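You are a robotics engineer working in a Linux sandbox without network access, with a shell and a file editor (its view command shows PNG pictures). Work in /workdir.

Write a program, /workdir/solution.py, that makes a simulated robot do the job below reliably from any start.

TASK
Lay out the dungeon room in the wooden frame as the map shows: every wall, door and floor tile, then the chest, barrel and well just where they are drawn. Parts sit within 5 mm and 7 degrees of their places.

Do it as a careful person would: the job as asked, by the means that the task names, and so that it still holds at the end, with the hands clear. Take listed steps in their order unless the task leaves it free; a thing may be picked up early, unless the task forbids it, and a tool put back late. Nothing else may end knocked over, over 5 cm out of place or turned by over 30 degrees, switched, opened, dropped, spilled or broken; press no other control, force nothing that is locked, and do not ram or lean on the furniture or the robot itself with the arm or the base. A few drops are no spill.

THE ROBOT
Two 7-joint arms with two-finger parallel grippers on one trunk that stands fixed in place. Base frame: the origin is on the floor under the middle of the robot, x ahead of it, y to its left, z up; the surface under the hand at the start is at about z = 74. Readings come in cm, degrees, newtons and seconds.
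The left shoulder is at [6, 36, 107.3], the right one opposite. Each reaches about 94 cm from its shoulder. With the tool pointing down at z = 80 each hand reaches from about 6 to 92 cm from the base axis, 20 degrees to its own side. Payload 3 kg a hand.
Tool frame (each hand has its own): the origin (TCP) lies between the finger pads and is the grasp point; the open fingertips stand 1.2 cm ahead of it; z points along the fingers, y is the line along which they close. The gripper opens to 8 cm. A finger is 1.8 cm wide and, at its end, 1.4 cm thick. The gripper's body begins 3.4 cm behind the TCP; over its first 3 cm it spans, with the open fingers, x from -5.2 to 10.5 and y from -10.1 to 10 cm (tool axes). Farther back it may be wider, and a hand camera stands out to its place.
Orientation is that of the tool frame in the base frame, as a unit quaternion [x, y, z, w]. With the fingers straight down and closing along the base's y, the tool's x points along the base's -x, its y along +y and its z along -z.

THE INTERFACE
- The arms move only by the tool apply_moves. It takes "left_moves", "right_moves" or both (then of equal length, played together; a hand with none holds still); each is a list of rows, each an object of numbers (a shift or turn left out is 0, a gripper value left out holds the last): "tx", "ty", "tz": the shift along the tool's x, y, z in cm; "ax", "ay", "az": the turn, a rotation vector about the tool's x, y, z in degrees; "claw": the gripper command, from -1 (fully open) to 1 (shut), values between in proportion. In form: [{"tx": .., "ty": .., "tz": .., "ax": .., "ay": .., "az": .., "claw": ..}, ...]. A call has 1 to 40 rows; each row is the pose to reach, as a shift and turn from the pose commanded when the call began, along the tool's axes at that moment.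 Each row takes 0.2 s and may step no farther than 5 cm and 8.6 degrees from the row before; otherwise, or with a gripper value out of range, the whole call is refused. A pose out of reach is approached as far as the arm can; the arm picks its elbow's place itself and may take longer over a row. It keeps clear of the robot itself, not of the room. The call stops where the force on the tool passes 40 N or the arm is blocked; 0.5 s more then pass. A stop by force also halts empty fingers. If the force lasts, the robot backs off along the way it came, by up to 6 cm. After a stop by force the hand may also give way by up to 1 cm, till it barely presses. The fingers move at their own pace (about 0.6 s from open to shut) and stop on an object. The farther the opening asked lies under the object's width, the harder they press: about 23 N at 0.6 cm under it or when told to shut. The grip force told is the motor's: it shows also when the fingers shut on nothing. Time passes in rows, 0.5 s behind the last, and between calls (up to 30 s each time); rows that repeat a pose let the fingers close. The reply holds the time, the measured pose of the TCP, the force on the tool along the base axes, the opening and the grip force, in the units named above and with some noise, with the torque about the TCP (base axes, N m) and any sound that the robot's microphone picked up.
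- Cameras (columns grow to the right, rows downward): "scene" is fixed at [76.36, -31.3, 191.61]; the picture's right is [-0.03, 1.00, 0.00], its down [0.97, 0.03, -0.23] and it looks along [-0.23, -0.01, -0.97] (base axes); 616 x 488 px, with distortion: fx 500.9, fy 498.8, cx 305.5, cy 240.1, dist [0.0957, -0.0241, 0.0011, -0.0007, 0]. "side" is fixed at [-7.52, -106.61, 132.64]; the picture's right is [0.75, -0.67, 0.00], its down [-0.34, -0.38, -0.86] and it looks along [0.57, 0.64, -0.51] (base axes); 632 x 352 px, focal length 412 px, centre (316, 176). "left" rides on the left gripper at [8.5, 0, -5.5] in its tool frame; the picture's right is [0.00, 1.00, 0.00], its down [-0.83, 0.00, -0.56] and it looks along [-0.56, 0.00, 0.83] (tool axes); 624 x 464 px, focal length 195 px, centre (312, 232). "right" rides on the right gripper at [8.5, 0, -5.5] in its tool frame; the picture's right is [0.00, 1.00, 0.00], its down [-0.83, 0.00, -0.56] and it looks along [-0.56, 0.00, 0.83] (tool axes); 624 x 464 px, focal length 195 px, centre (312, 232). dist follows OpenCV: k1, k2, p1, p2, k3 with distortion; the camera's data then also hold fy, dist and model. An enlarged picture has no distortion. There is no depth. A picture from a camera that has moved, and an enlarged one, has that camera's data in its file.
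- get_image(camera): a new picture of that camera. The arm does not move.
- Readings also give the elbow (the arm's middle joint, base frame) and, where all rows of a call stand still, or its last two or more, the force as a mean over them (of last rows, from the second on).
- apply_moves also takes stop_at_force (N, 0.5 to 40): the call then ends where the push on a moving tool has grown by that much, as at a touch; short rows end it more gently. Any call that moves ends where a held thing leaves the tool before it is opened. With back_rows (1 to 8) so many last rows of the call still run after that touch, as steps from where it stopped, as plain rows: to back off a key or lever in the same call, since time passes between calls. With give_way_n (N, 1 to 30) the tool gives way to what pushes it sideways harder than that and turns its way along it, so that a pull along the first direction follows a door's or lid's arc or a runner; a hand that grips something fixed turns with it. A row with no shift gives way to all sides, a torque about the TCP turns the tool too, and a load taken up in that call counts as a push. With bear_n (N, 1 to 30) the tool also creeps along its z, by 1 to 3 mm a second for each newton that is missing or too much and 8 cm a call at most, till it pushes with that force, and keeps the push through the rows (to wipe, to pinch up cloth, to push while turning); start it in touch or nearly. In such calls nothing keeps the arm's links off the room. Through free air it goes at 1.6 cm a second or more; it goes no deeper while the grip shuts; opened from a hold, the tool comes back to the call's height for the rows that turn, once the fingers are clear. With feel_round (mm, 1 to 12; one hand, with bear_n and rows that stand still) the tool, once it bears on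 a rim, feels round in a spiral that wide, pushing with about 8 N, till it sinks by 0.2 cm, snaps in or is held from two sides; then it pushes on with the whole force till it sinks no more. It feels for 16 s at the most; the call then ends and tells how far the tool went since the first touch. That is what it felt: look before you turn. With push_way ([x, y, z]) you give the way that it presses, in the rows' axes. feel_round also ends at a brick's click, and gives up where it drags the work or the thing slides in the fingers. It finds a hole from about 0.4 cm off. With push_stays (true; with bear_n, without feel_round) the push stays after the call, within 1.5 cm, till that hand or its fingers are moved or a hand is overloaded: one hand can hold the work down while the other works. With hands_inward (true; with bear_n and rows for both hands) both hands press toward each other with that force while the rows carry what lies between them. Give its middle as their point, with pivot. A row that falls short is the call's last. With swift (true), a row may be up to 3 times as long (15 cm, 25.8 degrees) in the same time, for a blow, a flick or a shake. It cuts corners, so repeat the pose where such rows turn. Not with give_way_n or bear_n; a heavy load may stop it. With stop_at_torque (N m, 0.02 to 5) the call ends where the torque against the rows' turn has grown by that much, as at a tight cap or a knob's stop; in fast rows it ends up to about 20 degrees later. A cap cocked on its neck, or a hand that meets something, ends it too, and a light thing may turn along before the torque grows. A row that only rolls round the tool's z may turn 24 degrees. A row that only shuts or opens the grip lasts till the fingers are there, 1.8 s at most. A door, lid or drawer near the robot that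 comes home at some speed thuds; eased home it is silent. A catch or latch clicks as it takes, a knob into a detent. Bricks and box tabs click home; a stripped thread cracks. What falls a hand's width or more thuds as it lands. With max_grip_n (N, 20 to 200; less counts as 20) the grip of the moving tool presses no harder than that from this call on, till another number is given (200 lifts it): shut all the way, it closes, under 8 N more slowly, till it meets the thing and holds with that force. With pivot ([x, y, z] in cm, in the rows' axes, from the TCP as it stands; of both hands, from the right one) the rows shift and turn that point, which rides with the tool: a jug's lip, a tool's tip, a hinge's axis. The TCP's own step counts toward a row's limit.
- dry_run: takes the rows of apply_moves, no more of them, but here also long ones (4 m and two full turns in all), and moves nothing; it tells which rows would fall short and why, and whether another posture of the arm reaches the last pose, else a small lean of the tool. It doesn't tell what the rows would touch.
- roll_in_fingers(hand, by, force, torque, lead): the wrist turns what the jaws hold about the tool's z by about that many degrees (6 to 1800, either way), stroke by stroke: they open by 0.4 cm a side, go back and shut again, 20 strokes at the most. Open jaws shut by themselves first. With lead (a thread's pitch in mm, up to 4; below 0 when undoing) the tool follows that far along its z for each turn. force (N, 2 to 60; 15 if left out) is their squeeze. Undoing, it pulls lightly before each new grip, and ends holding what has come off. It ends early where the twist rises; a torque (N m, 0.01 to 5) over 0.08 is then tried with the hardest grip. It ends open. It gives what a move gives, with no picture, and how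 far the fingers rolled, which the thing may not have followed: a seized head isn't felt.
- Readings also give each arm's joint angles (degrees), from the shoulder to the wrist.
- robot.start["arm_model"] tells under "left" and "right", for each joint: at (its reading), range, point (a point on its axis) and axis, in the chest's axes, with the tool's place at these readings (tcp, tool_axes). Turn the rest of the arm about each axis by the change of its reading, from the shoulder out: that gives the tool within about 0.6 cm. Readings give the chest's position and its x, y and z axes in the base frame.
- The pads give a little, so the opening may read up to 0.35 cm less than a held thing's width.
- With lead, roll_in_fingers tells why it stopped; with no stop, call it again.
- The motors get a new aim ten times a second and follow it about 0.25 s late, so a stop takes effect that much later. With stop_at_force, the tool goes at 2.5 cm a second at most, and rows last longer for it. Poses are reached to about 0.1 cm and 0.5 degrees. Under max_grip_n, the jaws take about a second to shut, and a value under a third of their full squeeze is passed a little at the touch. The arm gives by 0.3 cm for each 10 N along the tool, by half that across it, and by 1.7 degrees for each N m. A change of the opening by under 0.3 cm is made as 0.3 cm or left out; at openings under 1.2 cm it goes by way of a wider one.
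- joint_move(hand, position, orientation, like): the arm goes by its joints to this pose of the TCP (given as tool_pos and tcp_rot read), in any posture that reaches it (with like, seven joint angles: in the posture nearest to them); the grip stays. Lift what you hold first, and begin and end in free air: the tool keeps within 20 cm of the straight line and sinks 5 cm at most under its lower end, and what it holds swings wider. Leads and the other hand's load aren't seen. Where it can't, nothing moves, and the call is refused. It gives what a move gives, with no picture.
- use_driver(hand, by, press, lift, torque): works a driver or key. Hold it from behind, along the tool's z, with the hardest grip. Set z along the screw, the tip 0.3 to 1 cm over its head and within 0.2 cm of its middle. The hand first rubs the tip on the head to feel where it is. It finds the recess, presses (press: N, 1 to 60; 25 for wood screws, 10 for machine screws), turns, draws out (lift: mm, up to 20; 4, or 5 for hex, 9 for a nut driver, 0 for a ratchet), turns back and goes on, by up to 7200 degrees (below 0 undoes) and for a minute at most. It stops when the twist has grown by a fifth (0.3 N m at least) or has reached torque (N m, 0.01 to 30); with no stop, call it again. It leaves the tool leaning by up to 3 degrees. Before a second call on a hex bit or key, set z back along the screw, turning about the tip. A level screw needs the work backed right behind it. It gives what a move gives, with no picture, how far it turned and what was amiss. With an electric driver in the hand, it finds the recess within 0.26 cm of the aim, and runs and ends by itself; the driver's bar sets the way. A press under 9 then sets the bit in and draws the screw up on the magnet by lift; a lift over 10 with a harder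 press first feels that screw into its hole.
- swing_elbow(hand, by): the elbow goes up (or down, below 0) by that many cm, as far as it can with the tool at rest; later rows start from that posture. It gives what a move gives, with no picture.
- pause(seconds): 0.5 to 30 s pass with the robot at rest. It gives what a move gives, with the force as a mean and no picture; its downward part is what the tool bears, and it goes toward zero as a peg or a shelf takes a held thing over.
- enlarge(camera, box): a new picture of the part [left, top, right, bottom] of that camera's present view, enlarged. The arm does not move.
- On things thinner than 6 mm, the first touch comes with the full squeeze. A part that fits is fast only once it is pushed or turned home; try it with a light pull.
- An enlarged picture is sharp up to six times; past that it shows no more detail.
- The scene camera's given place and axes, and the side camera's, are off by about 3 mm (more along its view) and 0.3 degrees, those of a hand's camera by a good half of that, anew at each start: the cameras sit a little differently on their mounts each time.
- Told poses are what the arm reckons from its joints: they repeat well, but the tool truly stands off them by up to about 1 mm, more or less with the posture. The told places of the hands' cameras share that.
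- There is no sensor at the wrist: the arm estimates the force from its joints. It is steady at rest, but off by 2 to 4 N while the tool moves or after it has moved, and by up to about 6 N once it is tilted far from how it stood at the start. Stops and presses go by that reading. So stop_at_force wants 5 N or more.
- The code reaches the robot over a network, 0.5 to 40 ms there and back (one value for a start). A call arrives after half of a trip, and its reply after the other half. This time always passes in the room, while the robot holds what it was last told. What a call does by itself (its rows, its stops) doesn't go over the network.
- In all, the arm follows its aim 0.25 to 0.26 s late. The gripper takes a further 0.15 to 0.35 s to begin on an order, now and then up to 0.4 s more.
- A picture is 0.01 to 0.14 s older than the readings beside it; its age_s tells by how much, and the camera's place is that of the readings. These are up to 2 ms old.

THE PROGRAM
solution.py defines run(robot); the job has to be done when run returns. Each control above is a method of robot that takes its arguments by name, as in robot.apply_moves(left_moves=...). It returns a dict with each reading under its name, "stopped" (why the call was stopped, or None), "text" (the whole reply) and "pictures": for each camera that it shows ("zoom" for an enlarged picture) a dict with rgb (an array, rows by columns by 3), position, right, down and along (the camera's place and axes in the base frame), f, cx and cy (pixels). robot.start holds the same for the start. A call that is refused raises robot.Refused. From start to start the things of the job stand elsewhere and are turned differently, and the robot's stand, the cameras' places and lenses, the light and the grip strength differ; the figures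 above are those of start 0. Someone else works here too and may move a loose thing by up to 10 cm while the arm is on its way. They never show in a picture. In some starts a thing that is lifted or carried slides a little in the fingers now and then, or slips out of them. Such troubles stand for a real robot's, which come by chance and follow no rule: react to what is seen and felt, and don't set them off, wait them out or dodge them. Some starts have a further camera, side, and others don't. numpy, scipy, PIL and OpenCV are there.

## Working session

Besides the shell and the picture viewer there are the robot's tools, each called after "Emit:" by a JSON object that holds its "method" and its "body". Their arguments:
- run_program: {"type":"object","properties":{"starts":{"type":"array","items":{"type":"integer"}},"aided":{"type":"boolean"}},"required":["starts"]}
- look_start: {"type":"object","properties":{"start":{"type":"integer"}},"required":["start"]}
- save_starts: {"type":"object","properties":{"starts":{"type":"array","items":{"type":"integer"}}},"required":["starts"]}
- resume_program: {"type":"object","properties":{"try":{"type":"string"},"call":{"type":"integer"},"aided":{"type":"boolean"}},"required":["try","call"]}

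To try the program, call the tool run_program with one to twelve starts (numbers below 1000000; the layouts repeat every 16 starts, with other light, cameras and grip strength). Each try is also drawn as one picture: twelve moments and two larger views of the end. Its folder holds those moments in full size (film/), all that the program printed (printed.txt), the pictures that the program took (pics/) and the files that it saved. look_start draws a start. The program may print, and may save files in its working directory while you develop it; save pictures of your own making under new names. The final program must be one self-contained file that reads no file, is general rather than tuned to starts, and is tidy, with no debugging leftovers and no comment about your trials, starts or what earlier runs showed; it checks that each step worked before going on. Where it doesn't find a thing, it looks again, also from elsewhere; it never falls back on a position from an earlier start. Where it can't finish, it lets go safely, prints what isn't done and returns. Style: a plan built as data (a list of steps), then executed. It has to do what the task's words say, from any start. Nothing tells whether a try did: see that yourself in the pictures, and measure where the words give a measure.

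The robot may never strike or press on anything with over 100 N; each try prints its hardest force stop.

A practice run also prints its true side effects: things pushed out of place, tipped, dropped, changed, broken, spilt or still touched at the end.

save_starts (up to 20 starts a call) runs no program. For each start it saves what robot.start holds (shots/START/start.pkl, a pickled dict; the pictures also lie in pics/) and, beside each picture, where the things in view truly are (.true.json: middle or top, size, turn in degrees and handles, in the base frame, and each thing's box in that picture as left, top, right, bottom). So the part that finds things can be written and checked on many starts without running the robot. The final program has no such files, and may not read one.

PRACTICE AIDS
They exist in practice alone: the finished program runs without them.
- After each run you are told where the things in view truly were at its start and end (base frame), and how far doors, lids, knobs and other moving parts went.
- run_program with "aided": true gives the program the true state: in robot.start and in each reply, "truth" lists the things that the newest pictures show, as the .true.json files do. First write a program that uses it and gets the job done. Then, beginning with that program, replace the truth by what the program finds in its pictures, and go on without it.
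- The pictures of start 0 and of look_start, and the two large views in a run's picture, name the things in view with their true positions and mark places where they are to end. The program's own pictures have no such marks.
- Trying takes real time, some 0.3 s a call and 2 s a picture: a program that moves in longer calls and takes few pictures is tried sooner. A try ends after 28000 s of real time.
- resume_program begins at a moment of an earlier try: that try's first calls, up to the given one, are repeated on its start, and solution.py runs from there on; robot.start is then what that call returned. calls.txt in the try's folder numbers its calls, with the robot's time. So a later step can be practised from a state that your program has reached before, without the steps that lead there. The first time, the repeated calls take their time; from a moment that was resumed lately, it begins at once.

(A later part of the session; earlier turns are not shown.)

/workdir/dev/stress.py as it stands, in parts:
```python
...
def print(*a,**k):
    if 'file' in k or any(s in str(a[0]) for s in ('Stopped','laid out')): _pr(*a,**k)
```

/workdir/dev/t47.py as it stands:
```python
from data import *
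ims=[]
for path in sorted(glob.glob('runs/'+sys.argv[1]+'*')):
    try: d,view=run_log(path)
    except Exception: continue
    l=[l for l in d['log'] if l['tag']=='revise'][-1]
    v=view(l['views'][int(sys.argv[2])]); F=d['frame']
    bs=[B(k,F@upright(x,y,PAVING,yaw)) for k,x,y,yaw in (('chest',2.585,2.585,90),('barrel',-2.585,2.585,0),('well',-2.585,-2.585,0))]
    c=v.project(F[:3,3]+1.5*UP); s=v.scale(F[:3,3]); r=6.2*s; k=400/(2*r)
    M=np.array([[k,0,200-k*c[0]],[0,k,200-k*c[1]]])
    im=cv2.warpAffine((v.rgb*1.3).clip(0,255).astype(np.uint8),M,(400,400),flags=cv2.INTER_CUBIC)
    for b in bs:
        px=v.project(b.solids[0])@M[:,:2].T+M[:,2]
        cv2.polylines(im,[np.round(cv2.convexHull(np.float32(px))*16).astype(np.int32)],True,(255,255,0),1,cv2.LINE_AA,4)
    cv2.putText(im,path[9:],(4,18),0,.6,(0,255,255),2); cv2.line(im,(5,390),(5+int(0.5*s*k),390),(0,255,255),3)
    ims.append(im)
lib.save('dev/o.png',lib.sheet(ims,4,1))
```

Emit:
{"method": "run_program", "body": {"starts": [143,138,130,131,132,133,134,135,136,137]}}

```text
start 143: the program ran to its end; ended at 1070 s after 594 calls; force stops 0; side effects: none; picture: runs/037_start143/film.png
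truly, at the start (base frame, cm): flagstone tile middle [45.2, -24.0, 74.4], turned 84.0 degrees; iron grate tile middle [62.2, -53.7, 74.4], turned 55.0 degrees; flagstone tile middle [53.7, 5.3, 74.4], turned -95.0 degrees; flagstone tile middle [78.5, -62.7, 74.4], turned 19.0 degrees; straight wall tile middle [59.3, -15.9, 76.9], turned -7.0 degrees; double door corner tile middle [68.7, -62.4, 76.9], turned -151.0 degrees; blind corner tile middle [32.8, -21.1, 76.9], turned -56.0 degrees; straight wall tile middle [34.8, -80.5, 76.9], turned -123.0 degrees; straight wall tile middle [75.0, -4.2, 76.9], turned -8.0 degrees; door wall tile middle [55.3, -76.3, 76.9], turned -65.0 degrees; straight wall tile middle [68.2, -13.9, 76.9], turned -103.0 degrees; straight wall tile middle [72.3, -53.3, 76.9], turned -47.0 degrees; straight wall tile middle [64.1, -2.2, 76.9], turned 60.0 degrees; blind corner tile middle [53.4, -59.8, 76.9], turned -165.0 degrees; door wall tile middle [37.8, -12.5, 76.9], turned 70.0 degrees; blind corner tile middle [65.0, -81.9, 76.9], turned -88.0 degrees
truly, at the end (base frame, cm): flagstone tile middle [63.9, -34.5, 75.3], turned 90.0 degrees; iron grate tile middle [63.8, -39.6, 75.3], turned 0.0 degrees; flagstone tile middle [58.8, -34.5, 75.3], turned -90.0 degrees; flagstone tile middle [58.7, -39.6, 75.3], turned 0.0 degrees; straight wall tile middle [69.0, -34.5, 77.8], turned -90.0 degrees; double door corner tile middle [68.9, -29.4, 77.8], turned -90.0 degrees; blind corner tile middle [53.6, -44.6, 77.8], turned 90.0 degrees; straight wall tile middle [53.6, -39.5, 77.8], turned 90.0 degrees; straight wall tile middle [58.7, -29.4, 77.8], turned 0.0 degrees; door wall tile middle [63.7, -44.7, 77.8], turned -180.0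 degrees; straight wall tile middle [68.9, -39.6, 77.8], turned -90.0 degrees; straight wall tile middle [58.7, -44.7, 77.8], turned 180.0 degrees; straight wall tile middle [63.8, -29.4, 77.8], turned 0.0 degrees; blind corner tile middle [68.8, -44.7, 77.8], turned -180.0 degrees; door wall tile middle [53.6, -34.5, 77.8], turned 90.0 degrees; blind corner tile middle [53.6, -29.4, 77.8], turned 0.0 degrees
finding the pieces: the hand fell short
keeping the barrel in reach: the barrel was dragged, as it could not be taken where it lay
picking up what fell: the barrel is let go on its edge or side
The room is laid out.

start 138: the program ran to its end; ended at 864 s after 497 calls; force stops 0; side effects: none; picture: runs/037_start138/film.png
truly, at the start (base frame, cm): flagstone tile middle [45.3, -5.8, 74.4], turned -98.0 degrees; iron grate tile middle [39.9, -23.9, 74.4], turned -8.0 degrees; flagstone tile middle [30.7, -31.6, 74.4], turned 16.0 degrees; flagstone tile middle [45.4, -70.8, 74.4], turned 50.0 degrees; straight wall tile middle [36.4, -10.2, 76.9], turned -167.0 degrees; double door corner tile middle [38.5, -55.8, 76.9], turned -107.0 degrees; blind corner tile middle [55.1, -16.5, 76.9], turned -107.0 degrees; straight wall tile middle [58.1, -63.7, 76.9], turned -146.0 degrees; straight wall tile middle [74.9, -7.8, 76.9], turned 175.0 degrees; door wall tile middle [48.7, -57.5, 76.9], turned -130.0 degrees; straight wall tile middle [64.7, -21.0, 76.9], turned -15.0 degrees; straight wall tile middle [67.5, -54.0, 76.9], turned -82.0 degrees; straight wall tile middle [59.2, -6.0, 76.9], turned 115.0 degrees; blind corner tile middle [64.0, -83.9, 76.9], turned 76.0 degrees; door wall tile middle [42.3, 6.3, 76.9], turned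 176.0 degrees; blind corner tile middle [59.1, -73.4, 76.9], turned -132.0 degrees
truly, at the end (base frame, cm): flagstone tile middle [58.7, -34.5, 75.3], turned -91.0 degrees; iron grate tile middle [63.8, -39.6, 75.3], turned 0.0 degrees; flagstone tile middle [58.7, -39.7, 75.3], turned 0.0 degrees; flagstone tile middle [63.8, -34.5, 75.3], turned 90.0 degrees; straight wall tile middle [53.6, -39.6, 77.8], turned 90.0 degrees; double door corner tile middle [68.9, -29.4, 77.8], turned -90.0 degrees; blind corner tile middle [53.6, -44.7, 77.8], turned 90.0 degrees; straight wall tile middle [58.7, -44.8, 77.8], turned 180.0 degrees; straight wall tile middle [58.7, -29.4, 77.8], turned 0.0 degrees; door wall tile middle [63.8, -44.8, 77.8], turned 180.0 degrees; straight wall tile middle [68.9, -34.5, 77.8], turned -90.0 degrees; straight wall tile middle [68.9, -39.5, 77.8], turned -90.0 degrees; straight wall tile middle [63.8, -29.4, 77.8], turned 0.0 degrees; blind corner tile middle [53.6, -29.4, 77.8], turned 0.0 degrees; door wall tile middle [53.6, -34.5, 77.8], turned 90.0 degrees; blind corner tile middle [68.9, -44.6, 77.8], turned -180.0 degrees
the flagstone at (-2.5, -2.5): the flagstone slipped out of the fingers
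keeping the well in reach: the well was dragged, as it could not be taken where it lay
the door corner at (7.6, 7.6): the door corner slipped out of the fingers
The room is laid out.

start 130: the program ran to its end; ended at 790 s after 442 calls; force stops 0; side effects: none; picture: runs/037_start130/film.png
truly, at the start (base frame, cm): flagstone tile middle [36.4, -18.1, 74.4], turned -144.0 degrees; iron grate tile middle [39.7, -32.6, 74.4], turned -113.0 degrees; flagstone tile middle [55.1, 8.2, 74.4], turned 21.0 degrees; flagstone tile middle [74.5, -79.7, 74.4], turned -24.0 degrees; straight wall tile middle [63.6, 5.8, 76.9], turned -131.0 degrees; double door corner tile middle [54.3, -75.6, 76.9], turned 84.0 degrees; blind corner tile middle [70.3, -19.5, 76.9], turned -2.0 degrees; straight wall tile middle [38.4, -74.9, 76.9], turned -57.0 degrees; straight wall tile middle [47.3, -7.7, 76.9], turned -174.0 degrees; door wall tile middle [51.6, -87.1, 76.9], turned 12.0 degrees; straight wall tile middle [58.9, -17.0, 76.9], turned 59.0 degrees; straight wall tile middle [66.2, -67.7, 76.9], turned 162.0 degrees; straight wall tile middle [82.4, -0.4, 76.9], turned -25.0 degrees; blind corner tile middle [42.5, -57.0, 76.9], turned 9.0 degrees; door wall tile middle [47.7, 4.6, 76.9], turned 179.0 degrees; blind corner tile middle [56.1, -58.7, 76.9], turned -32.0 degrees
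truly, at the end (base frame, cm): flagstone tile middle [63.8, -34.6, 75.3], turned 180.0 degrees; iron grate tile middle [63.8, -39.7, 75.3], turned -90.0 degrees; flagstone tile middle [58.7, -34.6, 75.3], turned 0.0 degrees; flagstone tile middle [58.7, -39.7, 75.3], turned 90.0 degrees; straight wall tile middle [63.8, -29.4, 77.8], turned 1.0 degrees; double door corner tile middle [68.9, -29.5, 77.8], turned -89.0 degrees; blind corner tile middle [53.5, -29.5, 77.8], turned 0.0 degrees; straight wall tile middle [58.7, -29.4, 77.8], turned 1.0 degrees; straight wall tile middle [68.9, -34.6, 77.8], turned -90.0 degrees; door wall tile middle [53.6, -34.6, 77.8], turned 90.0 degrees; straight wall tile middle [68.9, -39.6, 77.8], turned -90.0 degrees; straight wall tile middle [58.7, -44.8, 77.8], turned 180.0 degrees; straight wall tile middle [53.6, -39.6, 77.8], turned 90.0 degrees; blind corner tile middle [53.6, -44.7, 77.8], turned 90.0 degrees; door wall tile middle [63.8, -44.8, 77.8], turned -180.0 degrees; blind corner tile middle [68.9, -44.7, 77.8], turned -180.0 degrees
the barrel at (-2.6, 2.6): the barrel was not between the fingers
The room is laid out.

start 131: the program ran to its end; ended at 936 s after 558 calls; force stops 0; side effects: none; picture: runs/037_start131/film.png
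truly, at the start (base frame, cm): flagstone tile middle [76.7, -5.3, 74.4], turned -90.0 degrees; iron grate tile middle [61.6, -72.0, 74.4], turned -114.0 degrees; flagstone tile middle [39.9, 2.3, 74.4], turned -132.0 degrees; flagstone tile middle [45.3, -37.0, 74.4], turned 26.0 degrees; straight wall tile middle [68.2, 2.5, 76.9], turned -140.0 degrees; double door corner tile middle [84.3, -72.1, 76.9], turned 2.0 degrees; blind corner tile middle [57.9, -9.7, 76.9], turned -95.0 degrees; straight wall tile middle [46.7, -51.5, 76.9], turned -142.0 degrees; straight wall tile middle [53.7, 10.3, 76.9], turned -90.0 degrees; door wall tile middle [62.2, -53.0, 76.9], turned 37.0 degrees; straight wall tile middle [49.7, -6.1, 76.9], turned -90.0 degrees; straight wall tile middle [72.3, -56.8, 76.9], turned 4.0 degrees; straight wall tile middle [43.2, -16.4, 76.9], turned -100.0 degrees; blind corner tile middle [47.1, -73.9, 76.9], turned -59.0 degrees; door wall tile middle [73.7, -16.1, 76.9], turned 36.0 degrees; blind corner tile middle [53.1, -62.0, 76.9], turned -50.0 degrees
truly, at the end (base frame, cm): flagstone tile middle [58.7, -34.7, 75.3], turned -89.0 degrees; iron grate tile middle [63.8, -34.6, 75.3], turned -90.0 degrees; flagstone tile middle [58.8, -29.6, 75.3], turned -89.0 degrees; flagstone tile middle [63.9, -29.5, 75.3], turned 0.0 degrees; straight wall tile middle [58.7, -24.4, 77.8], turned 0.0 degrees; double door corner tile middle [68.9, -24.4, 77.8], turned -91.0 degrees; blind corner tile middle [53.6, -39.7, 77.8], turned 90.0 degrees; straight wall tile middle [68.9, -34.6, 77.8], turned -90.0 degrees; straight wall tile middle [53.5, -34.7, 77.8], turned 90.0 degrees; door wall tile middle [63.8, -39.7, 77.8], turned -180.0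 degrees; straight wall tile middle [58.7, -39.8, 77.8], turned -180.0 degrees; straight wall tile middle [63.7, -24.3, 77.8], turned 0.0 degrees; straight wall tile middle [69.0, -29.5, 77.8], turned -90.0 degrees; blind corner tile middle [53.6, -24.5, 77.8], turned 0.0 degrees; door wall tile middle [53.6, -29.6, 77.8], turned 90.0 degrees; blind corner tile middle [68.9, -39.7, 77.8], turned 180.0 degrees
the flagstone at (2.5, 2.5): the flagstone slipped out of the fingers
the grate at (2.5, -2.5): the grate slipped out of the fingers
the flagstone at (-2.5, -2.5): the flagstone has shifted too far in the fingers
the flagstone at (-2.5, -2.5): the flagstone slipped out of the fingers
picking up what fell: the flagstone slipped out of the fingers
The room is laid out.

start 132: the program ran to its end; ended at 871 s after 514 calls; force stops 0; side effects: none; picture: runs/037_start132/film.png
truly, at the start (base frame, cm): flagstone tile middle [40.0, -41.5, 74.4], turned 19.0 degrees; iron grate tile middle [49.2, -60.0, 74.4], turned 164.0 degrees; flagstone tile middle [68.4, -14.6, 74.4], turned -152.0 degrees; flagstone tile middle [34.9, -65.0, 74.4], turned -41.0 degrees; straight wall tile middle [42.5, -25.9, 76.9], turned -39.0 degrees; double door corner tile middle [61.8, -53.9, 76.9], turned -13.0 degrees; blind corner tile middle [71.1, 7.5, 76.9], turned 167.0 degrees; straight wall tile middle [70.8, -61.4, 76.9], turned 176.0 degrees; straight wall tile middle [78.8, -6.3, 76.9], turned -3.0 degrees; door wall tile middle [59.3, -84.2, 76.9], turned -101.0 degrees; straight wall tile middle [37.8, -11.0, 76.9], turned -48.0 degrees; straight wall tile middle [80.8, -74.2, 76.9], turned 59.0 degrees; straight wall tile middle [60.3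, -5.7, 76.9], turned 22.0 degrees; blind corner tile middle [41.0, -50.5, 76.9], turned -61.0 degrees; door wall tile middle [52.3, 8.7, 76.9], turned -63.0 degrees; blind corner tile middle [68.5, -70.2, 76.9], turned 43.0 degrees
truly, at the end (base frame, cm): flagstone tile middle [58.6, -34.4, 75.3], turned 90.0 degrees; iron grate tile middle [63.9, -39.6, 75.3], turned 90.0 degrees; flagstone tile middle [63.8, -34.5, 75.3], turned 180.0 degrees; flagstone tile middle [58.8, -39.6, 75.3], turned 0.0 degrees; straight wall tile middle [69.0, -39.6, 77.8], turned -90.0 degrees; double door corner tile middle [68.8, -29.4, 77.8], turned -90.0 degrees; blind corner tile middle [53.6, -29.4, 77.8], turned 0.0 degrees; straight wall tile middle [58.7, -29.3, 77.8], turned 0.0 degrees; straight wall tile middle [63.7, -29.4, 77.8], turned 0.0 degrees; door wall tile middle [63.7, -44.7, 77.8], turned -180.0 degrees; straight wall tile middle [58.6, -44.7, 77.8], turned -180.0 degrees; straight wall tile middle [53.6, -39.5, 77.8], turned 90.0 degrees; straight wall tile middle [68.9, -34.5, 77.8], turned -90.0 degrees; blind corner tile middle [53.6, -44.6, 77.8], turned 90.0 degrees; door wall tile middle [53.6, -34.5, 77.8], turned 90.0 degrees; blind corner tile middle [68.8, -44.7, 77.8], turned -180.0 degrees
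the grate at (2.5, -2.5): the grate was not between the fingers
the wall at (7.6, -2.5): the wall slipped out of the fingers
the wall at (-2.5, -7.6): the wall has shifted too far in the fingers
recovering: the wall slipped out of the fingers
The room is laid out.

start 133: the program ran to its end; ended at 759 s after 440 calls; force stops 0; side effects: none; picture: runs/037_start133/film.png
truly, at the start (base frame, cm): flagstone tile middle [48.4, -31.0, 74.4], turned -3.0 degrees; iron grate tile middle [57.0, -57.1, 74.4], turned -20.0 degrees; flagstone tile middle [77.0, -17.1, 74.4], turned -151.0 degrees; flagstone tile middle [70.1, -54.7, 74.4], turned 64.0 degrees; straight wall tile middle [46.0, -41.0, 76.9], turned -49.0 degrees; double door corner tile middle [81.6, -72.6, 76.9], turned 12.0 degrees; blind corner tile middle [65.1, -18.6, 76.9], turned 46.0 degrees; straight wall tile middle [66.9, -77.0, 76.9], turned -171.0 degrees; straight wall tile middle [39.6, -9.7, 76.9], turned 177.0 degrees; door wall tile middle [45.0, -52.9, 76.9], turned -180.0 degrees; straight wall tile middle [69.6, 4.4, 76.9], turned -172.0 degrees; straight wall tile middle [68.8, -68.5, 76.9], turned -37.0 degrees; straight wall tile middle [61.4, 9.9, 76.9], turned -87.0 degrees; blind corner tile middle [79.2, -58.1, 76.9], turned -14.0 degrees; door wall tile middle [85.7, -0.1, 76.9], turned 146.0 degrees; blind corner tile middle [57.0, -80.9, 76.9], turned -137.0 degrees
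truly, at the end (base frame, cm): flagstone tile middle [63.7, -39.6, 75.3], turned -90.0 degrees; iron grate tile middle [68.8, -39.6, 75.3], turned -90.0 degrees; flagstone tile middle [68.8, -34.5, 75.3], turned -180.0 degrees; flagstone tile middle [63.7, -34.5, 75.3], turned 90.0 degrees; straight wall tile middle [73.9, -39.6, 77.8], turned -90.0 degrees; double door corner tile middle [73.9, -29.4, 77.8], turned -90.0 degrees; blind corner tile middle [58.6, -44.7, 77.8], turned 90.0 degrees; straight wall tile middle [63.7, -44.7, 77.8], turned 180.0 degrees; straight wall tile middle [63.7, -29.4, 77.8], turned 0.0 degrees; door wall tile middle [68.8, -44.7, 77.8], turned 180.0 degrees; straight wall tile middle [68.8, -29.4, 77.8], turned 0.0 degrees; straight wall tile middle [73.9, -34.5, 77.8], turned -90.0 degrees; straight wall tile middle [58.6, -39.6, 77.8], turned 90.0 degrees; blind corner tile middle [73.8, -44.7, 77.8], turned 180.0 degrees; door wall tile middle [58.6, -34.5, 77.8], turned 90.0 degrees; blind corner tile middle [58.5, -29.4, 77.8], turned 0.0 degrees
the grate at (2.5, -2.5): the grate was not between the fingers
The room is laid out.

start 134: the program ran to its end; ended at 916 s after 534 calls; force stops 0; side effects: none; picture: runs/037_start134/film.png
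truly, at the start (base frame, cm): flagstone tile middle [40.0, -21.1, 74.4], turned -1.0 degrees; iron grate tile middle [39.7, -65.0, 74.4], turned 92.0 degrees; flagstone tile middle [72.0, -15.3, 74.4], turned -105.0 degrees; flagstone tile middle [49.2, -62.2, 74.4], turned -52.0 degrees; straight wall tile middle [39.3, -33.3, 76.9], turned 145.0 degrees; double door corner tile middle [66.5, -71.8, 76.9], turned 18.0 degrees; blind corner tile middle [62.1, -15.7, 76.9], turned -48.0 degrees; straight wall tile middle [62.5, -60.2, 76.9], turned 92.0 degrees; straight wall tile middle [90.4, -6.3, 76.9], turned 122.0 degrees; door wall tile middle [29.3, -58.2, 76.9], turned -49.0 degrees; straight wall tile middle [60.4, -5.1, 76.9], turned -84.0 degrees; straight wall tile middle [71.7, -57.6, 76.9], turned -139.0 degrees; straight wall tile middle [51.8, -10.3, 76.9], turned -57.0 degrees; blind corner tile middle [83.7, -74.1, 76.9], turned 112.0 degrees; door wall tile middle [70.1, -1.9, 76.9], turned -15.0 degrees; blind corner tile middle [50.3, -82.1, 76.9], turned 63.0 degrees
truly, at the end (base frame, cm): flagstone tile middle [63.8, -34.5, 75.3], turned 0.0 degrees; iron grate tile middle [63.8, -39.6, 75.3], turned 90.0 degrees; flagstone tile middle [58.7, -39.6, 75.3], turned -180.0 degrees; flagstone tile middle [58.7, -34.5, 75.3], turned -90.0 degrees; straight wall tile middle [58.7, -29.3, 77.8], turned 0.0 degrees; double door corner tile middle [68.9, -29.4, 77.8], turned -91.0 degrees; blind corner tile middle [68.9, -44.7, 77.8], turned 180.0 degrees; straight wall tile middle [58.7, -44.7, 77.8], turned -179.0 degrees; straight wall tile middle [53.5, -39.5, 77.8], turned 90.0 degrees; door wall tile middle [53.6, -34.4, 77.8], turned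 90.0 degrees; straight wall tile middle [68.9, -34.5, 77.8], turned -91.0 degrees; straight wall tile middle [68.9, -39.6, 77.8], turned -90.0 degrees; straight wall tile middle [63.8, -29.4, 77.8], turned 0.0 degrees; blind corner tile middle [53.6, -29.3, 77.8], turned 0.0 degrees; door wall tile middle [63.8, -44.7, 77.8], turned -180.0 degrees; blind corner tile middle [53.6, -44.6, 77.8], turned 90.0 degrees
the wall at (-7.6, -2.5): the hand fell short
the barrel at (-2.6, 2.6): the barrel was not between the fingers
the barrel at (-2.6, 2.6): the barrel was not between the fingers
the well at (-2.6, -2.6): the well slipped out of the fingers
The room is laid out.

start 135: the program ran to its end; ended at 810 s after 458 calls; force stops 0; side effects: none; picture: runs/037_start135/film.png
truly, at the start (base frame, cm): flagstone tile middle [38.5, -24.5, 74.4], turned 80.0 degrees; iron grate tile middle [43.9, -41.3, 74.4], turned 178.0 degrees; flagstone tile middle [52.5, -4.0, 74.4], turned 154.0 degrees; flagstone tile middle [32.5, -66.8, 74.4], turned 27.0 degrees; straight wall tile middle [59.4, -17.6, 76.9], turned 144.0 degrees; double door corner tile middle [38.8, -32.7, 76.9], turned 3.0 degrees; blind corner tile middle [62.5, -4.2, 76.9], turned 22.0 degrees; straight wall tile middle [52.3, -73.2, 76.9], turned 151.0 degrees; straight wall tile middle [70.6, -14.9, 76.9], turned -4.0 degrees; door wall tile middle [71.4, -54.5, 76.9], turned -114.0 degrees; straight wall tile middle [83.8, -8.0, 76.9], turned 151.0 degrees; straight wall tile middle [43.8, -59.8, 76.9], turned -152.0 degrees; straight wall tile middle [49.1, 6.8, 76.9], turned 17.0 degrees; blind corner tile middle [66.9, -65.3, 76.9], turned -135.0 degrees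; door wall tile middle [74.8, 5.3, 76.9], turned -89.0 degrees; blind corner tile middle [57.3, -61.8, 76.9], turned -58.0 degrees
truly, at the end (base frame, cm): flagstone tile middle [58.7, -39.6, 75.3], turned 0.0 degrees; iron grate tile middle [63.8, -39.6, 75.3], turned -180.0 degrees; flagstone tile middle [63.9, -34.5, 75.3], turned -180.0 degrees; flagstone tile middle [58.8, -34.5, 75.3], turned 0.0 degrees; straight wall tile middle [68.9, -34.5, 77.8], turned -90.0 degrees; double door corner tile middle [68.8, -29.4, 77.8], turned -90.0 degrees; blind corner tile middle [53.6, -29.4, 77.8], turned 0.0 degrees; straight wall tile middle [58.7, -29.3, 77.8], turned 0.0 degrees; straight wall tile middle [68.9, -39.6, 77.8], turned -90.0 degrees; door wall tile middle [63.7, -44.7, 77.8], turned -180.0 degrees; straight wall tile middle [53.6, -39.6, 77.8], turned 90.0 degrees; straight wall tile middle [58.7, -44.7, 77.8], turned -180.0 degrees; straight wall tile middle [63.7, -29.4, 77.8], turned 0.0 degrees; blind corner tile middle [68.8, -44.7, 77.8], turned -180.0 degrees; door wall tile middle [53.6, -34.5, 77.8], turned 90.0 degrees; blind corner tile middle [53.5, -44.7, 77.8], turned 90.0 degrees
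the flagstone at (-2.5, 2.5): the flagstone slipped out of the fingers
The room is laid out.

start 136: the program ran to its end; ended at 753 s after 412 calls; force stops 0; side effects: none; picture: runs/037_start136/film.png
truly, at the start (base frame, cm): flagstone tile middle [56.0, 2.7, 74.4], turned 61.0 degrees; iron grate tile middle [47.7, -77.5, 74.4], turned -27.0 degrees; flagstone tile middle [43.5, 4.8, 74.4], turned 62.0 degrees; flagstone tile middle [43.5, -63.2, 74.4], turned -113.0 degrees; straight wall tile middle [61.7, -16.6, 76.9], turned 113.0 degrees; double door corner tile middle [56.5, -54.0, 76.9], turned 92.0 degrees; blind corner tile middle [63.0, 12.1, 76.9], turned -148.0 degrees; straight wall tile middle [68.5, -72.9, 76.9], turned -178.0 degrees; straight wall tile middle [37.1, -30.7, 76.9], turned -85.0 degrees; door wall tile middle [64.4, -87.3, 76.9], turned -90.0 degrees; straight wall tile middle [42.2, -16.1, 76.9], turned 176.0 degrees; straight wall tile middle [68.7, -53.3, 76.9], turned 163.0 degrees; straight wall tile middle [75.3, -5.9, 76.9], turned -166.0 degrees; blind corner tile middle [88.5, -66.0, 76.9], turned -166.0 degrees; door wall tile middle [52.6, -5.4, 76.9], turned 82.0 degrees; blind corner tile middle [58.8, -67.7, 76.9], turned 69.0 degrees
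truly, at the end (base frame, cm): flagstone tile middle [58.7, -39.6, 75.3], turned -90.0 degrees; iron grate tile middle [63.8, -39.6, 75.3], turned 1.0 degrees; flagstone tile middle [58.7, -34.5, 75.3], turned 91.0 degrees; flagstone tile middle [63.8, -34.5, 75.3], turned -89.0 degrees; straight wall tile middle [68.9, -34.5, 77.8], turned -89.0 degrees; double door corner tile middle [68.9, -29.5, 77.8], turned -89.0 degrees; blind corner tile middle [53.6, -44.7, 77.8], turned 90.0 degrees; straight wall tile middle [58.7, -44.7, 77.8], turned -180.0 degrees; straight wall tile middle [58.7, -29.4, 77.8], turned 0.0 degrees; door wall tile middle [53.6, -34.5, 77.8], turned 90.0 degrees; straight wall tile middle [63.8, -29.4, 77.8], turned 1.0 degrees; straight wall tile middle [68.9, -39.6, 77.8], turned -89.0 degrees; straight wall tile middle [53.5, -39.6, 77.8], turned 90.0 degrees; blind corner tile middle [53.6, -29.4, 77.8], turned 0.0 degrees; door wall tile middle [63.8, -44.7, 77.8], turned -180.0 degrees; blind corner tile middle [68.9, -44.7, 77.8], turned -179.0 degrees
The room is laid out.

start 137: the program ran to its end; ended at 755 s after 421 calls; force stops 0; side effects: none; picture: runs/037_start137/film.png
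truly, at the start (base frame, cm): flagstone tile middle [33.8, -13.7, 74.4], turned 143.0 degrees; iron grate tile middle [47.7, -52.1, 74.4], turned -110.0 degrees; flagstone tile middle [70.9, 8.6, 74.4], turned -160.0 degrees; flagstone tile middle [50.0, -68.7, 74.4], turned -87.0 degrees; straight wall tile middle [80.8, 2.1, 76.9], turned 20.0 degrees; double door corner tile middle [38.5, -74.1, 76.9], turned -79.0 degrees; blind corner tile middle [68.8, -13.8, 76.9], turned -92.0 degrees; straight wall tile middle [77.6, -70.3, 76.9], turned -153.0 degrees; straight wall tile middle [51.8, -17.8, 76.9], turned -72.0 degrees; door wall tile middle [32.8, -50.4, 76.9], turned 112.0 degrees; straight wall tile middle [44.9, -27.2, 76.9], turned 85.0 degrees; straight wall tile middle [59.0, -56.0, 76.9], turned -139.0 degrees; straight wall tile middle [50.5, 5.3, 76.9], turned -162.0 degrees; blind corner tile middle [67.7, -56.2, 76.9], turned 8.0 degrees; door wall tile middle [29.2, -2.7, 76.9], turned -71.0 degrees; blind corner tile middle [65.8, -82.8, 76.9], turned -101.0 degrees
truly, at the end (base frame, cm): flagstone tile middle [58.7, -34.6, 75.3], turned -179.0 degrees; iron grate tile middle [63.7, -39.7, 75.3], turned -90.0 degrees; flagstone tile middle [58.6, -39.7, 75.3], turned -90.0 degrees; flagstone tile middle [63.8, -34.5, 75.3], turned -89.0 degrees; straight wall tile middle [53.5, -39.6, 77.8], turned 90.0 degrees; double door corner tile middle [68.8, -29.4, 77.8], turned -90.0 degrees; blind corner tile middle [53.5, -44.7, 77.8], turned 90.0 degrees; straight wall tile middle [58.7, -29.4, 77.8], turned 0.0 degrees; straight wall tile middle [68.9, -34.5, 77.8], turned -90.0 degrees; door wall tile middle [53.6, -34.5, 77.8],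 turned 90.0 degrees; straight wall tile middle [58.6, -44.8, 77.8], turned 180.0 degrees; straight wall tile middle [68.8, -39.6, 77.8], turned -90.0 degrees; straight wall tile middle [63.8, -29.4, 77.8], turned 0.0 degrees; blind corner tile middle [68.8, -44.6, 77.8], turned 180.0 degrees; door wall tile middle [63.7, -44.8, 77.8], turned 180.0 degrees; blind corner tile middle [53.6, -29.4, 77.8], turned 0.0 degrees
the flagstone at (2.5, 2.5): the flagstone was not between the fingers
The room is laid out.
```

```bash
cd /workdir; python dev/t47.py 037 1; echo 143; grep -n "SHORT\|DRAG\|colour barrel\|MOVE barrel\|TROUBLE\|REVISE" runs/037_start143/log.txt | cut -c1-230; echo 134; grep -n -A14 "STEP.*the barrel at" runs/037_start134/log.txt | cut -c1-220 | head -48; echo 130;  grep -n -A10 "STEP.*the barrel at" runs/037_start130/log.txt | cut -c1-220 | head -20
```

```text
143
3:[110 p22]   SHORT [  38.78  -12.72   87.16 -177.16   31.83    0.  ] [ 38.68 -12.82  86.65 176.74 -31.61   0.  ] [4.1, -0.5, 31.6, 156.2, -0.1, 24.5, -124.0] clock: 109.9
10:[110 p22] TROUBLE the hand fell short [ 38.68 -12.82  86.65]
13:[134 p34]  REVISE 0s at [ 38.7 -12.8  86.6] [23, 27, 31] [] lost []
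20:[264 p62]  REVISE 5s at [ 61.3 -37.   75.1] [51, 55, 59] [] lost ['wall']
76:[534 p115]  REVISE 0s at [ 61.3 -37.   75.1] [104, 108, 112] [] lost []
79:[534 p115]   DRAG barrel 21 (array([ 19.58, -35.55, -72.73]), array([-6.93, -4.  ,  0.  ]), np.float64(0.33660932422260714), [])
81:[567 p116] TROUBLE the barrel was dragged, as it could not be taken where it lay [ 81.39 -66.64  75.52]
84:[592 p128]   colour barrel 0.89 (87.7,-63.2,75.2 y26 t90)
85:[592 p128]  REVISE 4s at [ 81.4 -66.6  75.5] [117, 121, 125] ['barrel(81.4,-66.7,74.2 y0 t0)->(87.7,-63.2,75.2 y26 t90)'] lost []
87:[592 p128]  MOVE barrel (87.7,-63.2,75.2 y26 t90) hand [  23.  -47. -154.] -> (37.8,-70.8,74.4 y60 t15) [ -19.   11. -120.] w2.14 c2.4 s0.0,0 way0.0 ASIDE
92:[626 p129] TROUBLE the barrel is let go on its edge or side [ 37.6  -71.1   75.67]
95:[651 p141]   colour barrel 0.91 (37.8,-70.6,74.2 y-29 t0)
96:[651 p141]  REVISE 3s at [ 37.6 -71.1  75.7] [130, 134, 138] ['barrel(37.8,-70.8,74.4 y60 t15)->(37.8,-70.6,74.2 y-29 t0)'] lost []
223:[959 p213]  REVISE 0s at [ 61.3 -37.   75.1] [202, 206, 210] [] lost []
233:[984 p217]  MOVE barrel (37.8,-70.6,74.2 y-29 t0) hand [ -0.   0. -99.] -> (58.7,-34.3,76.0 y-0 t0) [ -0.  -0. -70.] w2.14 c0.0 s0,0 way0.6 
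251:[1050 p237]   colour barrel 0.92 (58.5,-34.5,75.9 y7 t0)
253:[1050 p237]   colour barrel 0.92 (58.5,-34.5,75.9 y7 t0)
255:[1050 p237]   colour barrel 0.92 (58.5,-34.5,75.9 y7 t0)
256:[1050 p237]  REVISE 14s at [ 61.3 -37.   75.1] [226, 230, 234] ['chest(63.9,-34.3,76.0 y90 t0)->(63.9,-34.3,75.9 y90 t0)', 'barrel(58.6,-34.6,76.0 y-59 t0)->(58.5,-34.5,75.9 y7 t0)', 'well(58.7,-39.5,76.0 y1 t0)->(58.7,-39.6,7
134
205:[671 p146] STEP #29 the barrel at (-2.6, 2.6) j [ 2. 27. -1.] off [-0.01  0.01  0.01]
206-[671 p146]  MOVE barrel (82.7,-60.5,74.1 y-0 t0) hand [ 19. -11.  60.] -> (69.9,-64.5,74.1 y0 t0) [ 19. -11.  60.] w2.14 c0.0 s0,0 way0.0 ASIDE
207-[677 p147]   fit 1.00 moved [-0.01  0.1   7.14]
208-[680 p147]   SHORT [ 82.6  -60.68  76.12 -88.62 133.6   17.63] [ 82.18 -61.28  77.87 -88.72 133.5   17.48] [-28.5, 84.2, 19.6, 26.8, 3.1, 70.6, -94.6] clock: 680.0
209-left_tool_pos: [29.99, 33.98, 111.98]
210-left_tcp_rot: [0.0, 1.0, 0.0, 0.0]
211-left_ft_force: [-1.2, 1.1, 0.8]
212-left_wrist_torque: [-0.15, -0.21, 0.03]
213-left_opening: 7.99
214-left_finger_force: 0.1
215-
216-[681 p147]   grip 3.24 -> 3.2 0.0 [-0.6, -0.8, 1.3]
217-[682 p147] TROUBLE the barrel was not between the fingers [ 82.65 -60.41  75.48]
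218-[682 p147] STEP #30 recovering j [-32.  74.  20.] off [-0.05 -0.01  0.02]
219-[707 p159]   through []
--
222:[707 p159] STEP #31 the barrel at (-2.6, 2.6) j [ -0.  39. -19.] off [ 0.13 -0.04  0.02]
223-[707 p159]  MOVE barrel (82.7,-60.6,74.1 y-0 t0) hand [ 19. -11.  60.] -> (69.9,-64.5,74.1 y0 t0) [ 19. -11.  60.] w2.14 c0.0 s0,0 way0.0 ASIDE
224-[721 p160]   fit 1.00 moved [-0.01  0.08 10.16]
225-[723 p160]   SHORT [ 82.56 -60.79  76.12 -92.27 131.42  18.35] [ 81.55 -62.73  81.31 -91.86 131.26  18.14] [-30.0, 81.7, 20.6, 26.3, 2.3, 75.0, -97.1] clock: 722.8
226-left_tool_pos: [29.99, 33.99, 111.99]
227-left_tcp_rot: [0.0, 1.0, 0.0, 0.0]
228-left_ft_force: [-1.4, 0.9, 0.4]
229-left_wrist_torque: [-0.08, -0.29, 0.04]
230-left_opening: 7.99
231-left_finger_force: 0.2
232-
233-[724 p160]   grip 3.24 -> 3.23 0.0 [-1.4, -0.3, 0.4]
234-[725 p160] TROUBLE the barrel was not between the fingers [ 82.6  -60.52  75.48]
235-[725 p160] STEP #32 recovering j [-31.  80.  24.] off [-0.06 -0.02 -0.02]
236-[752 p172]   through []
--
239:[752 p172] STEP #33 the barrel at (-2.6, 2.6) j [ -4.  38. -14.] off [ 0.11 -0.05  0.02]
240-[752 p172]  MOVE barrel (82.7,-60.6,74.1 y-0 t0) hand [ 26. -15.  60.] -> (69.9,-64.5,74.1 y0 t0) [ 26. -15.  60.] w2.14 c0.0 s0,0 way0.0 ASIDE
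241-[766 p173]   fit 0.93 moved [ 0.08  0.25 -8.13]
242-[772 p173]   grip 0 -> 2.01 40.9 [-0.8, -0.5, 1.4]
243-[780 p173]   grip 2.94 -> 3.0 0.0 [-1.7, -0.8, 0.7]
244-[781 p174]   fit 0.94 moved [-0.09 -0.32 30.72]
245:[781 p174] STEP #34 the barrel at (-2.6, 2.6) j [-44.  47.  17.] off [-0.   -0.02 -0.02]
246-[781 p174]  MOVE barrel (69.8,-64.8,74.1 y31 t0) hand [  0.   0. 121.] -> (58.6,-34.4,75.9 y-0 t0) [ 0. -0. 90.] w2.14 c0.0 s0,0 way0.6 
247-[786 p175]   fit 1.00 moved [ 0.08  0.11 -0.63]
248-[791 p175]   grip 0 -> 1.98 41.5 [-1.3, 0.6, 1.6]
249-[791 p176]   fit 1.00 moved [  0.1   -0.14 -49.94]
250-[796 p177]   colour in hand 0.77
251-[800 p177]   grip 2.94 -> 2.97 0.1 [-0.7, 1.0, 0.9]
252-[802 p178]   colour fit 0.83 [-0.06  0.02  0.    0.    0.   -1.26]
253-[802 p178] STEP #35 the well at (-2.6, -2.6) j [-19.  22.  20.] off [ 0.01 -0.14  0.02]
254-[802 p178]  MOVE well (71.7,-50.8,74.1 y-0 t0) hand [  7.  -0. -90.] -> (67.3,-63.3,74.1 y0 t0) [  7.   0. -90.] w3.20 c3.0 s-6,0 way0.0 ASIDE
130
190:[610 p134] STEP #27 the barrel at (-2.6, 2.6) j [ 12.  27. -10.] off [-0.    0.    0.01]
191-[610 p134]  MOVE barrel (58.0,-52.0,74.1 y0 t0) hand [ -0.  -0. -90.] -> (50.9,-64.1,74.1 y0 t0) [ -0.  -0. -90.] w2.14 c0.0 s0,0 way0.0 ASIDE
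192-[626 p135]   fit 1.00 moved [ 0.01 -0.12 33.42]
193-[630 p135]   STOP stopped in row 8 (right hand): the force on the tool changed by as much as was asked; the commanded pose now l [ 58.07 -52.1   77.3 ] [-1.3, 0.1, 0.8] 3.19
194-[631 p135]   grip 3.24 -> 3.19 0.0 [-1.3, 0.1, 0.3]
195-[633 p135] TROUBLE the barrel was not between the fingers [ 57.96 -52.1   75.48]
196-[633 p135] STEP #28 recovering j [ -4.  23. -13.] off [0.08 0.06 0.02]
197-[660 p147]   through []
198-[660 p147]   colour barrel 0.88 (58.0,-52.0,74.1 y-38 t0)
199-[660 p147]  REVISE 4s at [ 58.  -52.1  75.5] [136, 140, 144] ['barrel(58.0,-52.1,74.1 y33 t0)->(58.0,-52.0,74.1 y-38 t0)'] lost []
200:[660 p147] STEP #29 the barrel at (-2.6, 2.6) j [-22.  16.   3.] off [ 0.09 -0.05  0.03]
201-[660 p147]  MOVE barrel (58.0,-52.0,74.1 y0 t0) hand [ -0.  -0. -90.] -> (50.9,-64.1,74.1 y0 t0) [ -0.  -0. -90.] w2.14 c0.0 s0,0 way0.0 ASIDE
202-[680 p148]   fit 1.00 moved [  0.03  -0.06 -18.75]
203-[686 p148]   grip 0 -> 1.98 43.1 [-0.8, 0.6, -1.5]
204-[694 p148]   grip 2.94 -> 2.98 0.0 [-2.6, 0.2, 0.6]
205-[696 p149]   fit 1.00 moved [0.01 0.05 0.71]
206:[696 p149] STEP #30 the barrel at (-2.6, 2.6) j [-13.  22. -18.] off [0.06 0.03 0.04]
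207-[696 p149]  MOVE barrel (50.9,-64.0,74.1 y1 t0) hand [ 0.  0. 91.] -> (58.7,-34.4,75.9 y0 t0) [ 0.  0. 90.] w2.14 c0.0 s0,0 way0.6 
208-[703 p150]   fit 0.98 moved [ -0.06   0.02 -10.19]
209-[708 p150]   grip 0 -> 1.98 42.5 [-1.6, 0.9, -0.8]
```

View /workdir/dev/o.png

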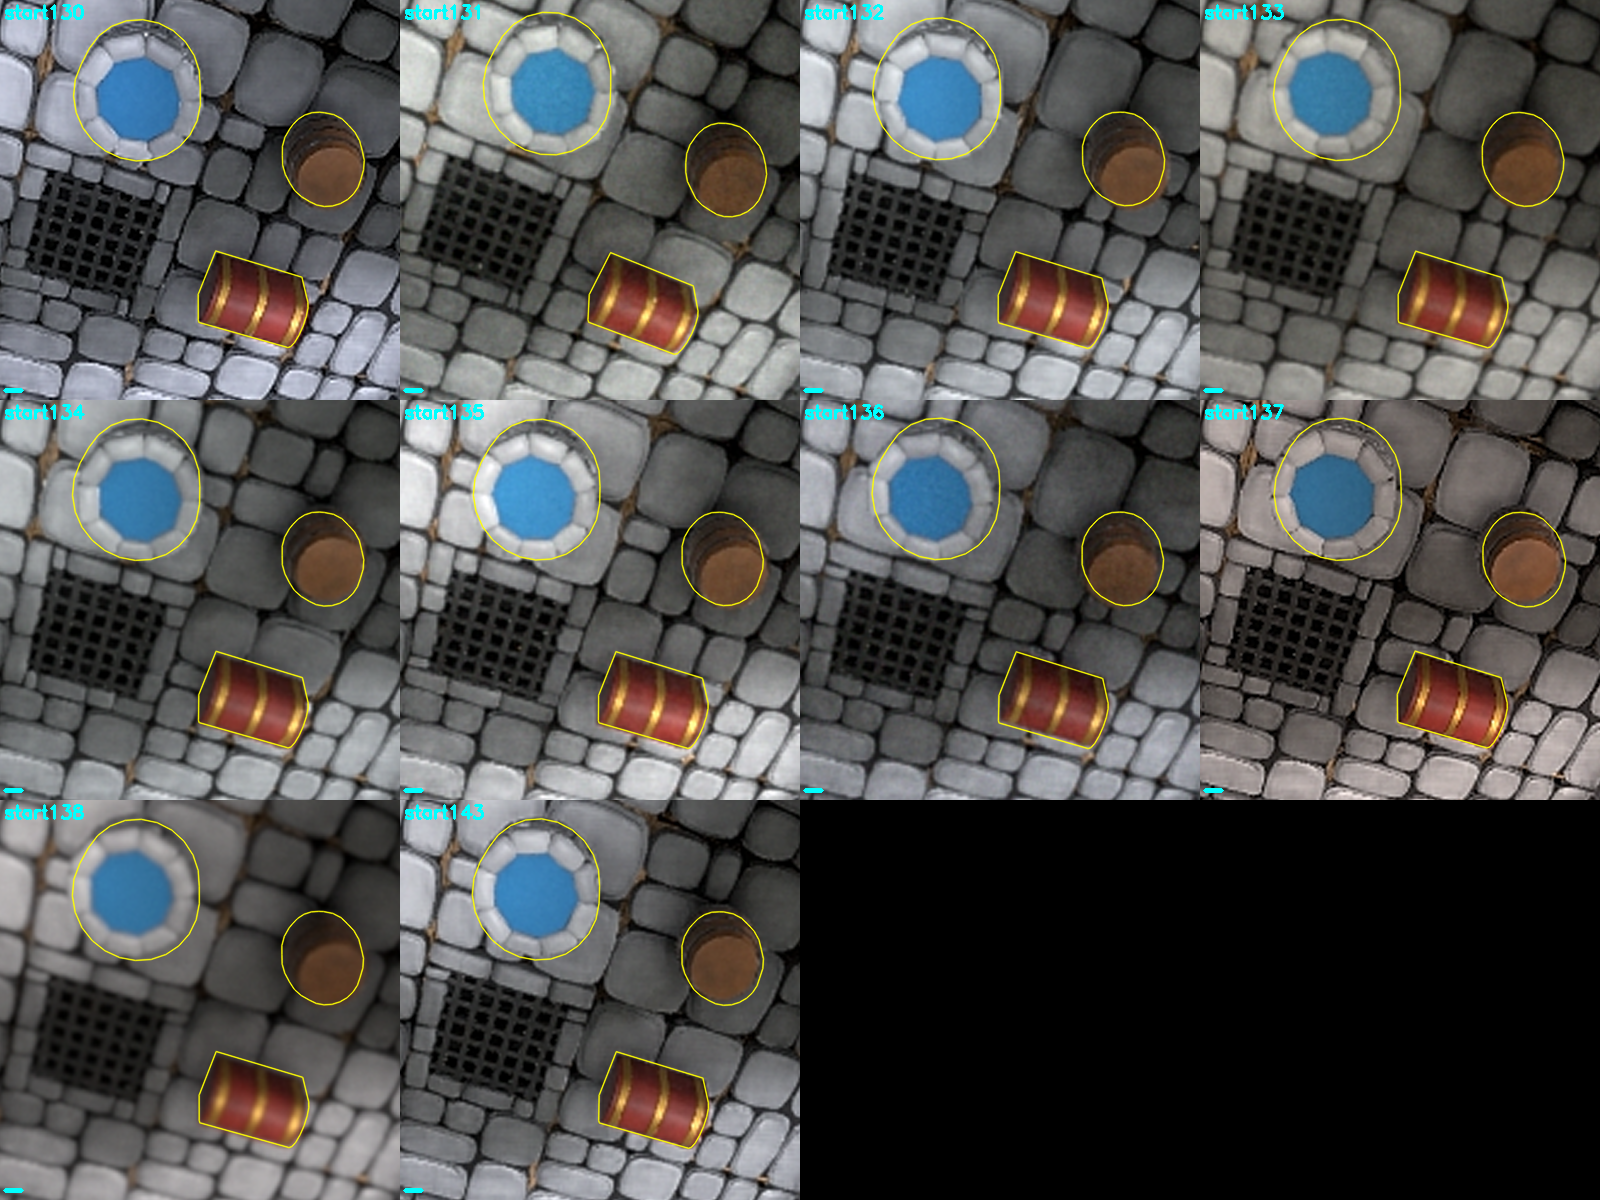

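```bash
cd /workdir; diff -r src /tmp/src_before_037 && echo same; cat src/*.py > solution.py; python3 -c "import ast;ast.parse(open('solution.py').read());print('parses')"; wc solution.py; grep -n "open(\|pickle\|truth\|imwrite\|np.save\|np.load\|start0\|import " solution.py | head -40; grep -n -i "batch\|trial\|earlier run\|start [0-9]\|debug\|TODO" solution.py | head
```

```text
same
parses
  2732  15016 130598 solution.py
8:import itertools
9:from collections import Counter
10:from contextlib import suppress
11:from copy import copy
12:from dataclasses import dataclass, field
13:from functools import cached_property, lru_cache
14:from operator import attrgetter, itemgetter
16:import cv2
17:import numpy as np
18:from scipy.ndimage import gaussian_filter1d, grey_closing, maximum_filter1d
19:from scipy.optimize import least_squares
20:from scipy.sparse import coo_matrix
21:from scipy.sparse.csgraph import dijkstra
22:from scipy.spatial import ConvexHull, KDTree
23:from scipy.spatial.transform import Rotation
582:            batch = poses[first:first + 40]
583:            stopped = self.note(self.robot.apply_moves(**self.rows(batch, opening), **options))
584:            miss = inverse(batch[-1]) @ self.pose
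```

```bash
cd /workdir; sed -n 1,140p solution.py
```

```text
"""Lay out the dungeon room in the wooden frame as the map shows it.

The right hand does the work and its camera does the looking. The program measures the frame,
reads the map, builds a list of steps from it and executes them, checking each one by sight.
Lengths are in cm, angles in degrees, poses are 4 x 4 matrices in the base frame.
"""

import itertools
from collections import Counter
from contextlib import suppress
from copy import copy
from dataclasses import dataclass, field
from functools import cached_property, lru_cache
from operator import attrgetter, itemgetter

import cv2
import numpy as np
from scipy.ndimage import gaussian_filter1d, grey_closing, maximum_filter1d
from scipy.optimize import least_squares
from scipy.sparse import coo_matrix
from scipy.sparse.csgraph import dijkstra
from scipy.spatial import ConvexHull, KDTree
from scipy.spatial.transform import Rotation


class Trouble(Exception):
    """A step went wrong in a way that a new look and a new attempt may mend."""

    def __init__(self, reason, place=None):
        super().__init__(reason)
        self.place = place      # where things may no longer be as they are thought to be


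class Stuck(Exception):
    """The job cannot go on."""


# ---------------------------------------------------------------------------- geometry

UP = np.array([0.0, 0.0, 1.0])
first_item = itemgetter(0)


def shifted(x=0.0, y=0.0, z=0.0, turn=(0.0, 0.0, 0.0)):
    """A pose from a shift and a rotation vector."""
    pose = np.eye(4)
    pose[:3, :3] = cv2.Rodrigues(np.radians(np.asarray(turn, float)))[0]
    pose[:3, 3] = x, y, z
    return pose


def upright(x=0.0, y=0.0, z=0.0, yaw=0.0):
    return shifted(x, y, z, (0.0, 0.0, yaw))


def raised(pose, height):
    return shifted(z=height) @ pose


def at_height(pose, z):
    return raised(pose, z - pose[2, 3])


def about(point, motion):
    """The motion, made about a point instead of the origin."""
    return shifted(*point) @ motion @ shifted(*np.negative(point))


def inverse(pose):
    back = np.eye(4)
    back[:3, :3] = pose[:3, :3].T
    back[:3, 3] = -pose[:3, 3] @ pose[:3, :3]
    return back


def carried(pose, points):
    return np.asarray(points) @ pose[:3, :3].T + pose[:3, 3]


def turn_of(pose):
    return Rotation.from_matrix(pose[:3, :3]).as_rotvec(degrees=True)


def yaw_of(pose):
    return np.degrees(np.arctan2(pose[1, 0] - pose[0, 1], pose[0, 0] + pose[1, 1]))


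def tilt_of(pose):
    return np.degrees(np.arccos(np.clip(pose[2, 2], -1, 1)))


def wrapped(angle, period=360.0):
    return (angle + period / 2) % period - period / 2


def length(vector):
    return np.linalg.norm(vector, axis=-1)


def unit(vector):
    return vector / (length(vector)[..., None] + 1e-12)


def spaced(low, high, step):
    return np.linspace(low, high, int(np.ceil((high - low) / step - 1e-9)) + 1)


def lattice(*axes):
    return np.stack(np.meshgrid(*axes, indexing="ij"), -1).reshape(-1, len(axes))


def box(xs, ys, zs):
    """A box as its lowest and its highest corner."""
    return np.array([sorted(xs), sorted(ys), sorted(zs)], float).T


def corners(block, bevel=0.0):
    """The vertices of a box whose edges are bevelled."""
    if not bevel:
        return lattice(*block.T)
    insets = [np.outer([1, -1], 1 - axis) * bevel for axis in np.eye(3)]
    return np.vstack([lattice(*(block + inset).T) for inset in insets])


def surface(block, step, faces=1):
    """Points on a box that lie on at least so many of its faces: 2 gives its edges."""
    points = lattice(*(spaced(low, high, step) for low, high in block.T))
    return points[(np.isclose(points, block[0]) | np.isclose(points, block[1])).sum(1) >= faces]


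def grown(block, margin):
    return block + np.array([[-margin], [margin]])


def gaps_to_boxes(points, blocks):
    """The distance from each point to the nearest box; negative inside."""
    beyond = np.maximum(blocks[:, None, 0] - points, points - blocks[:, None, 1])
    return (length(np.maximum(beyond, 0)) + np.minimum(beyond.max(-1), 0)).min(0)
```

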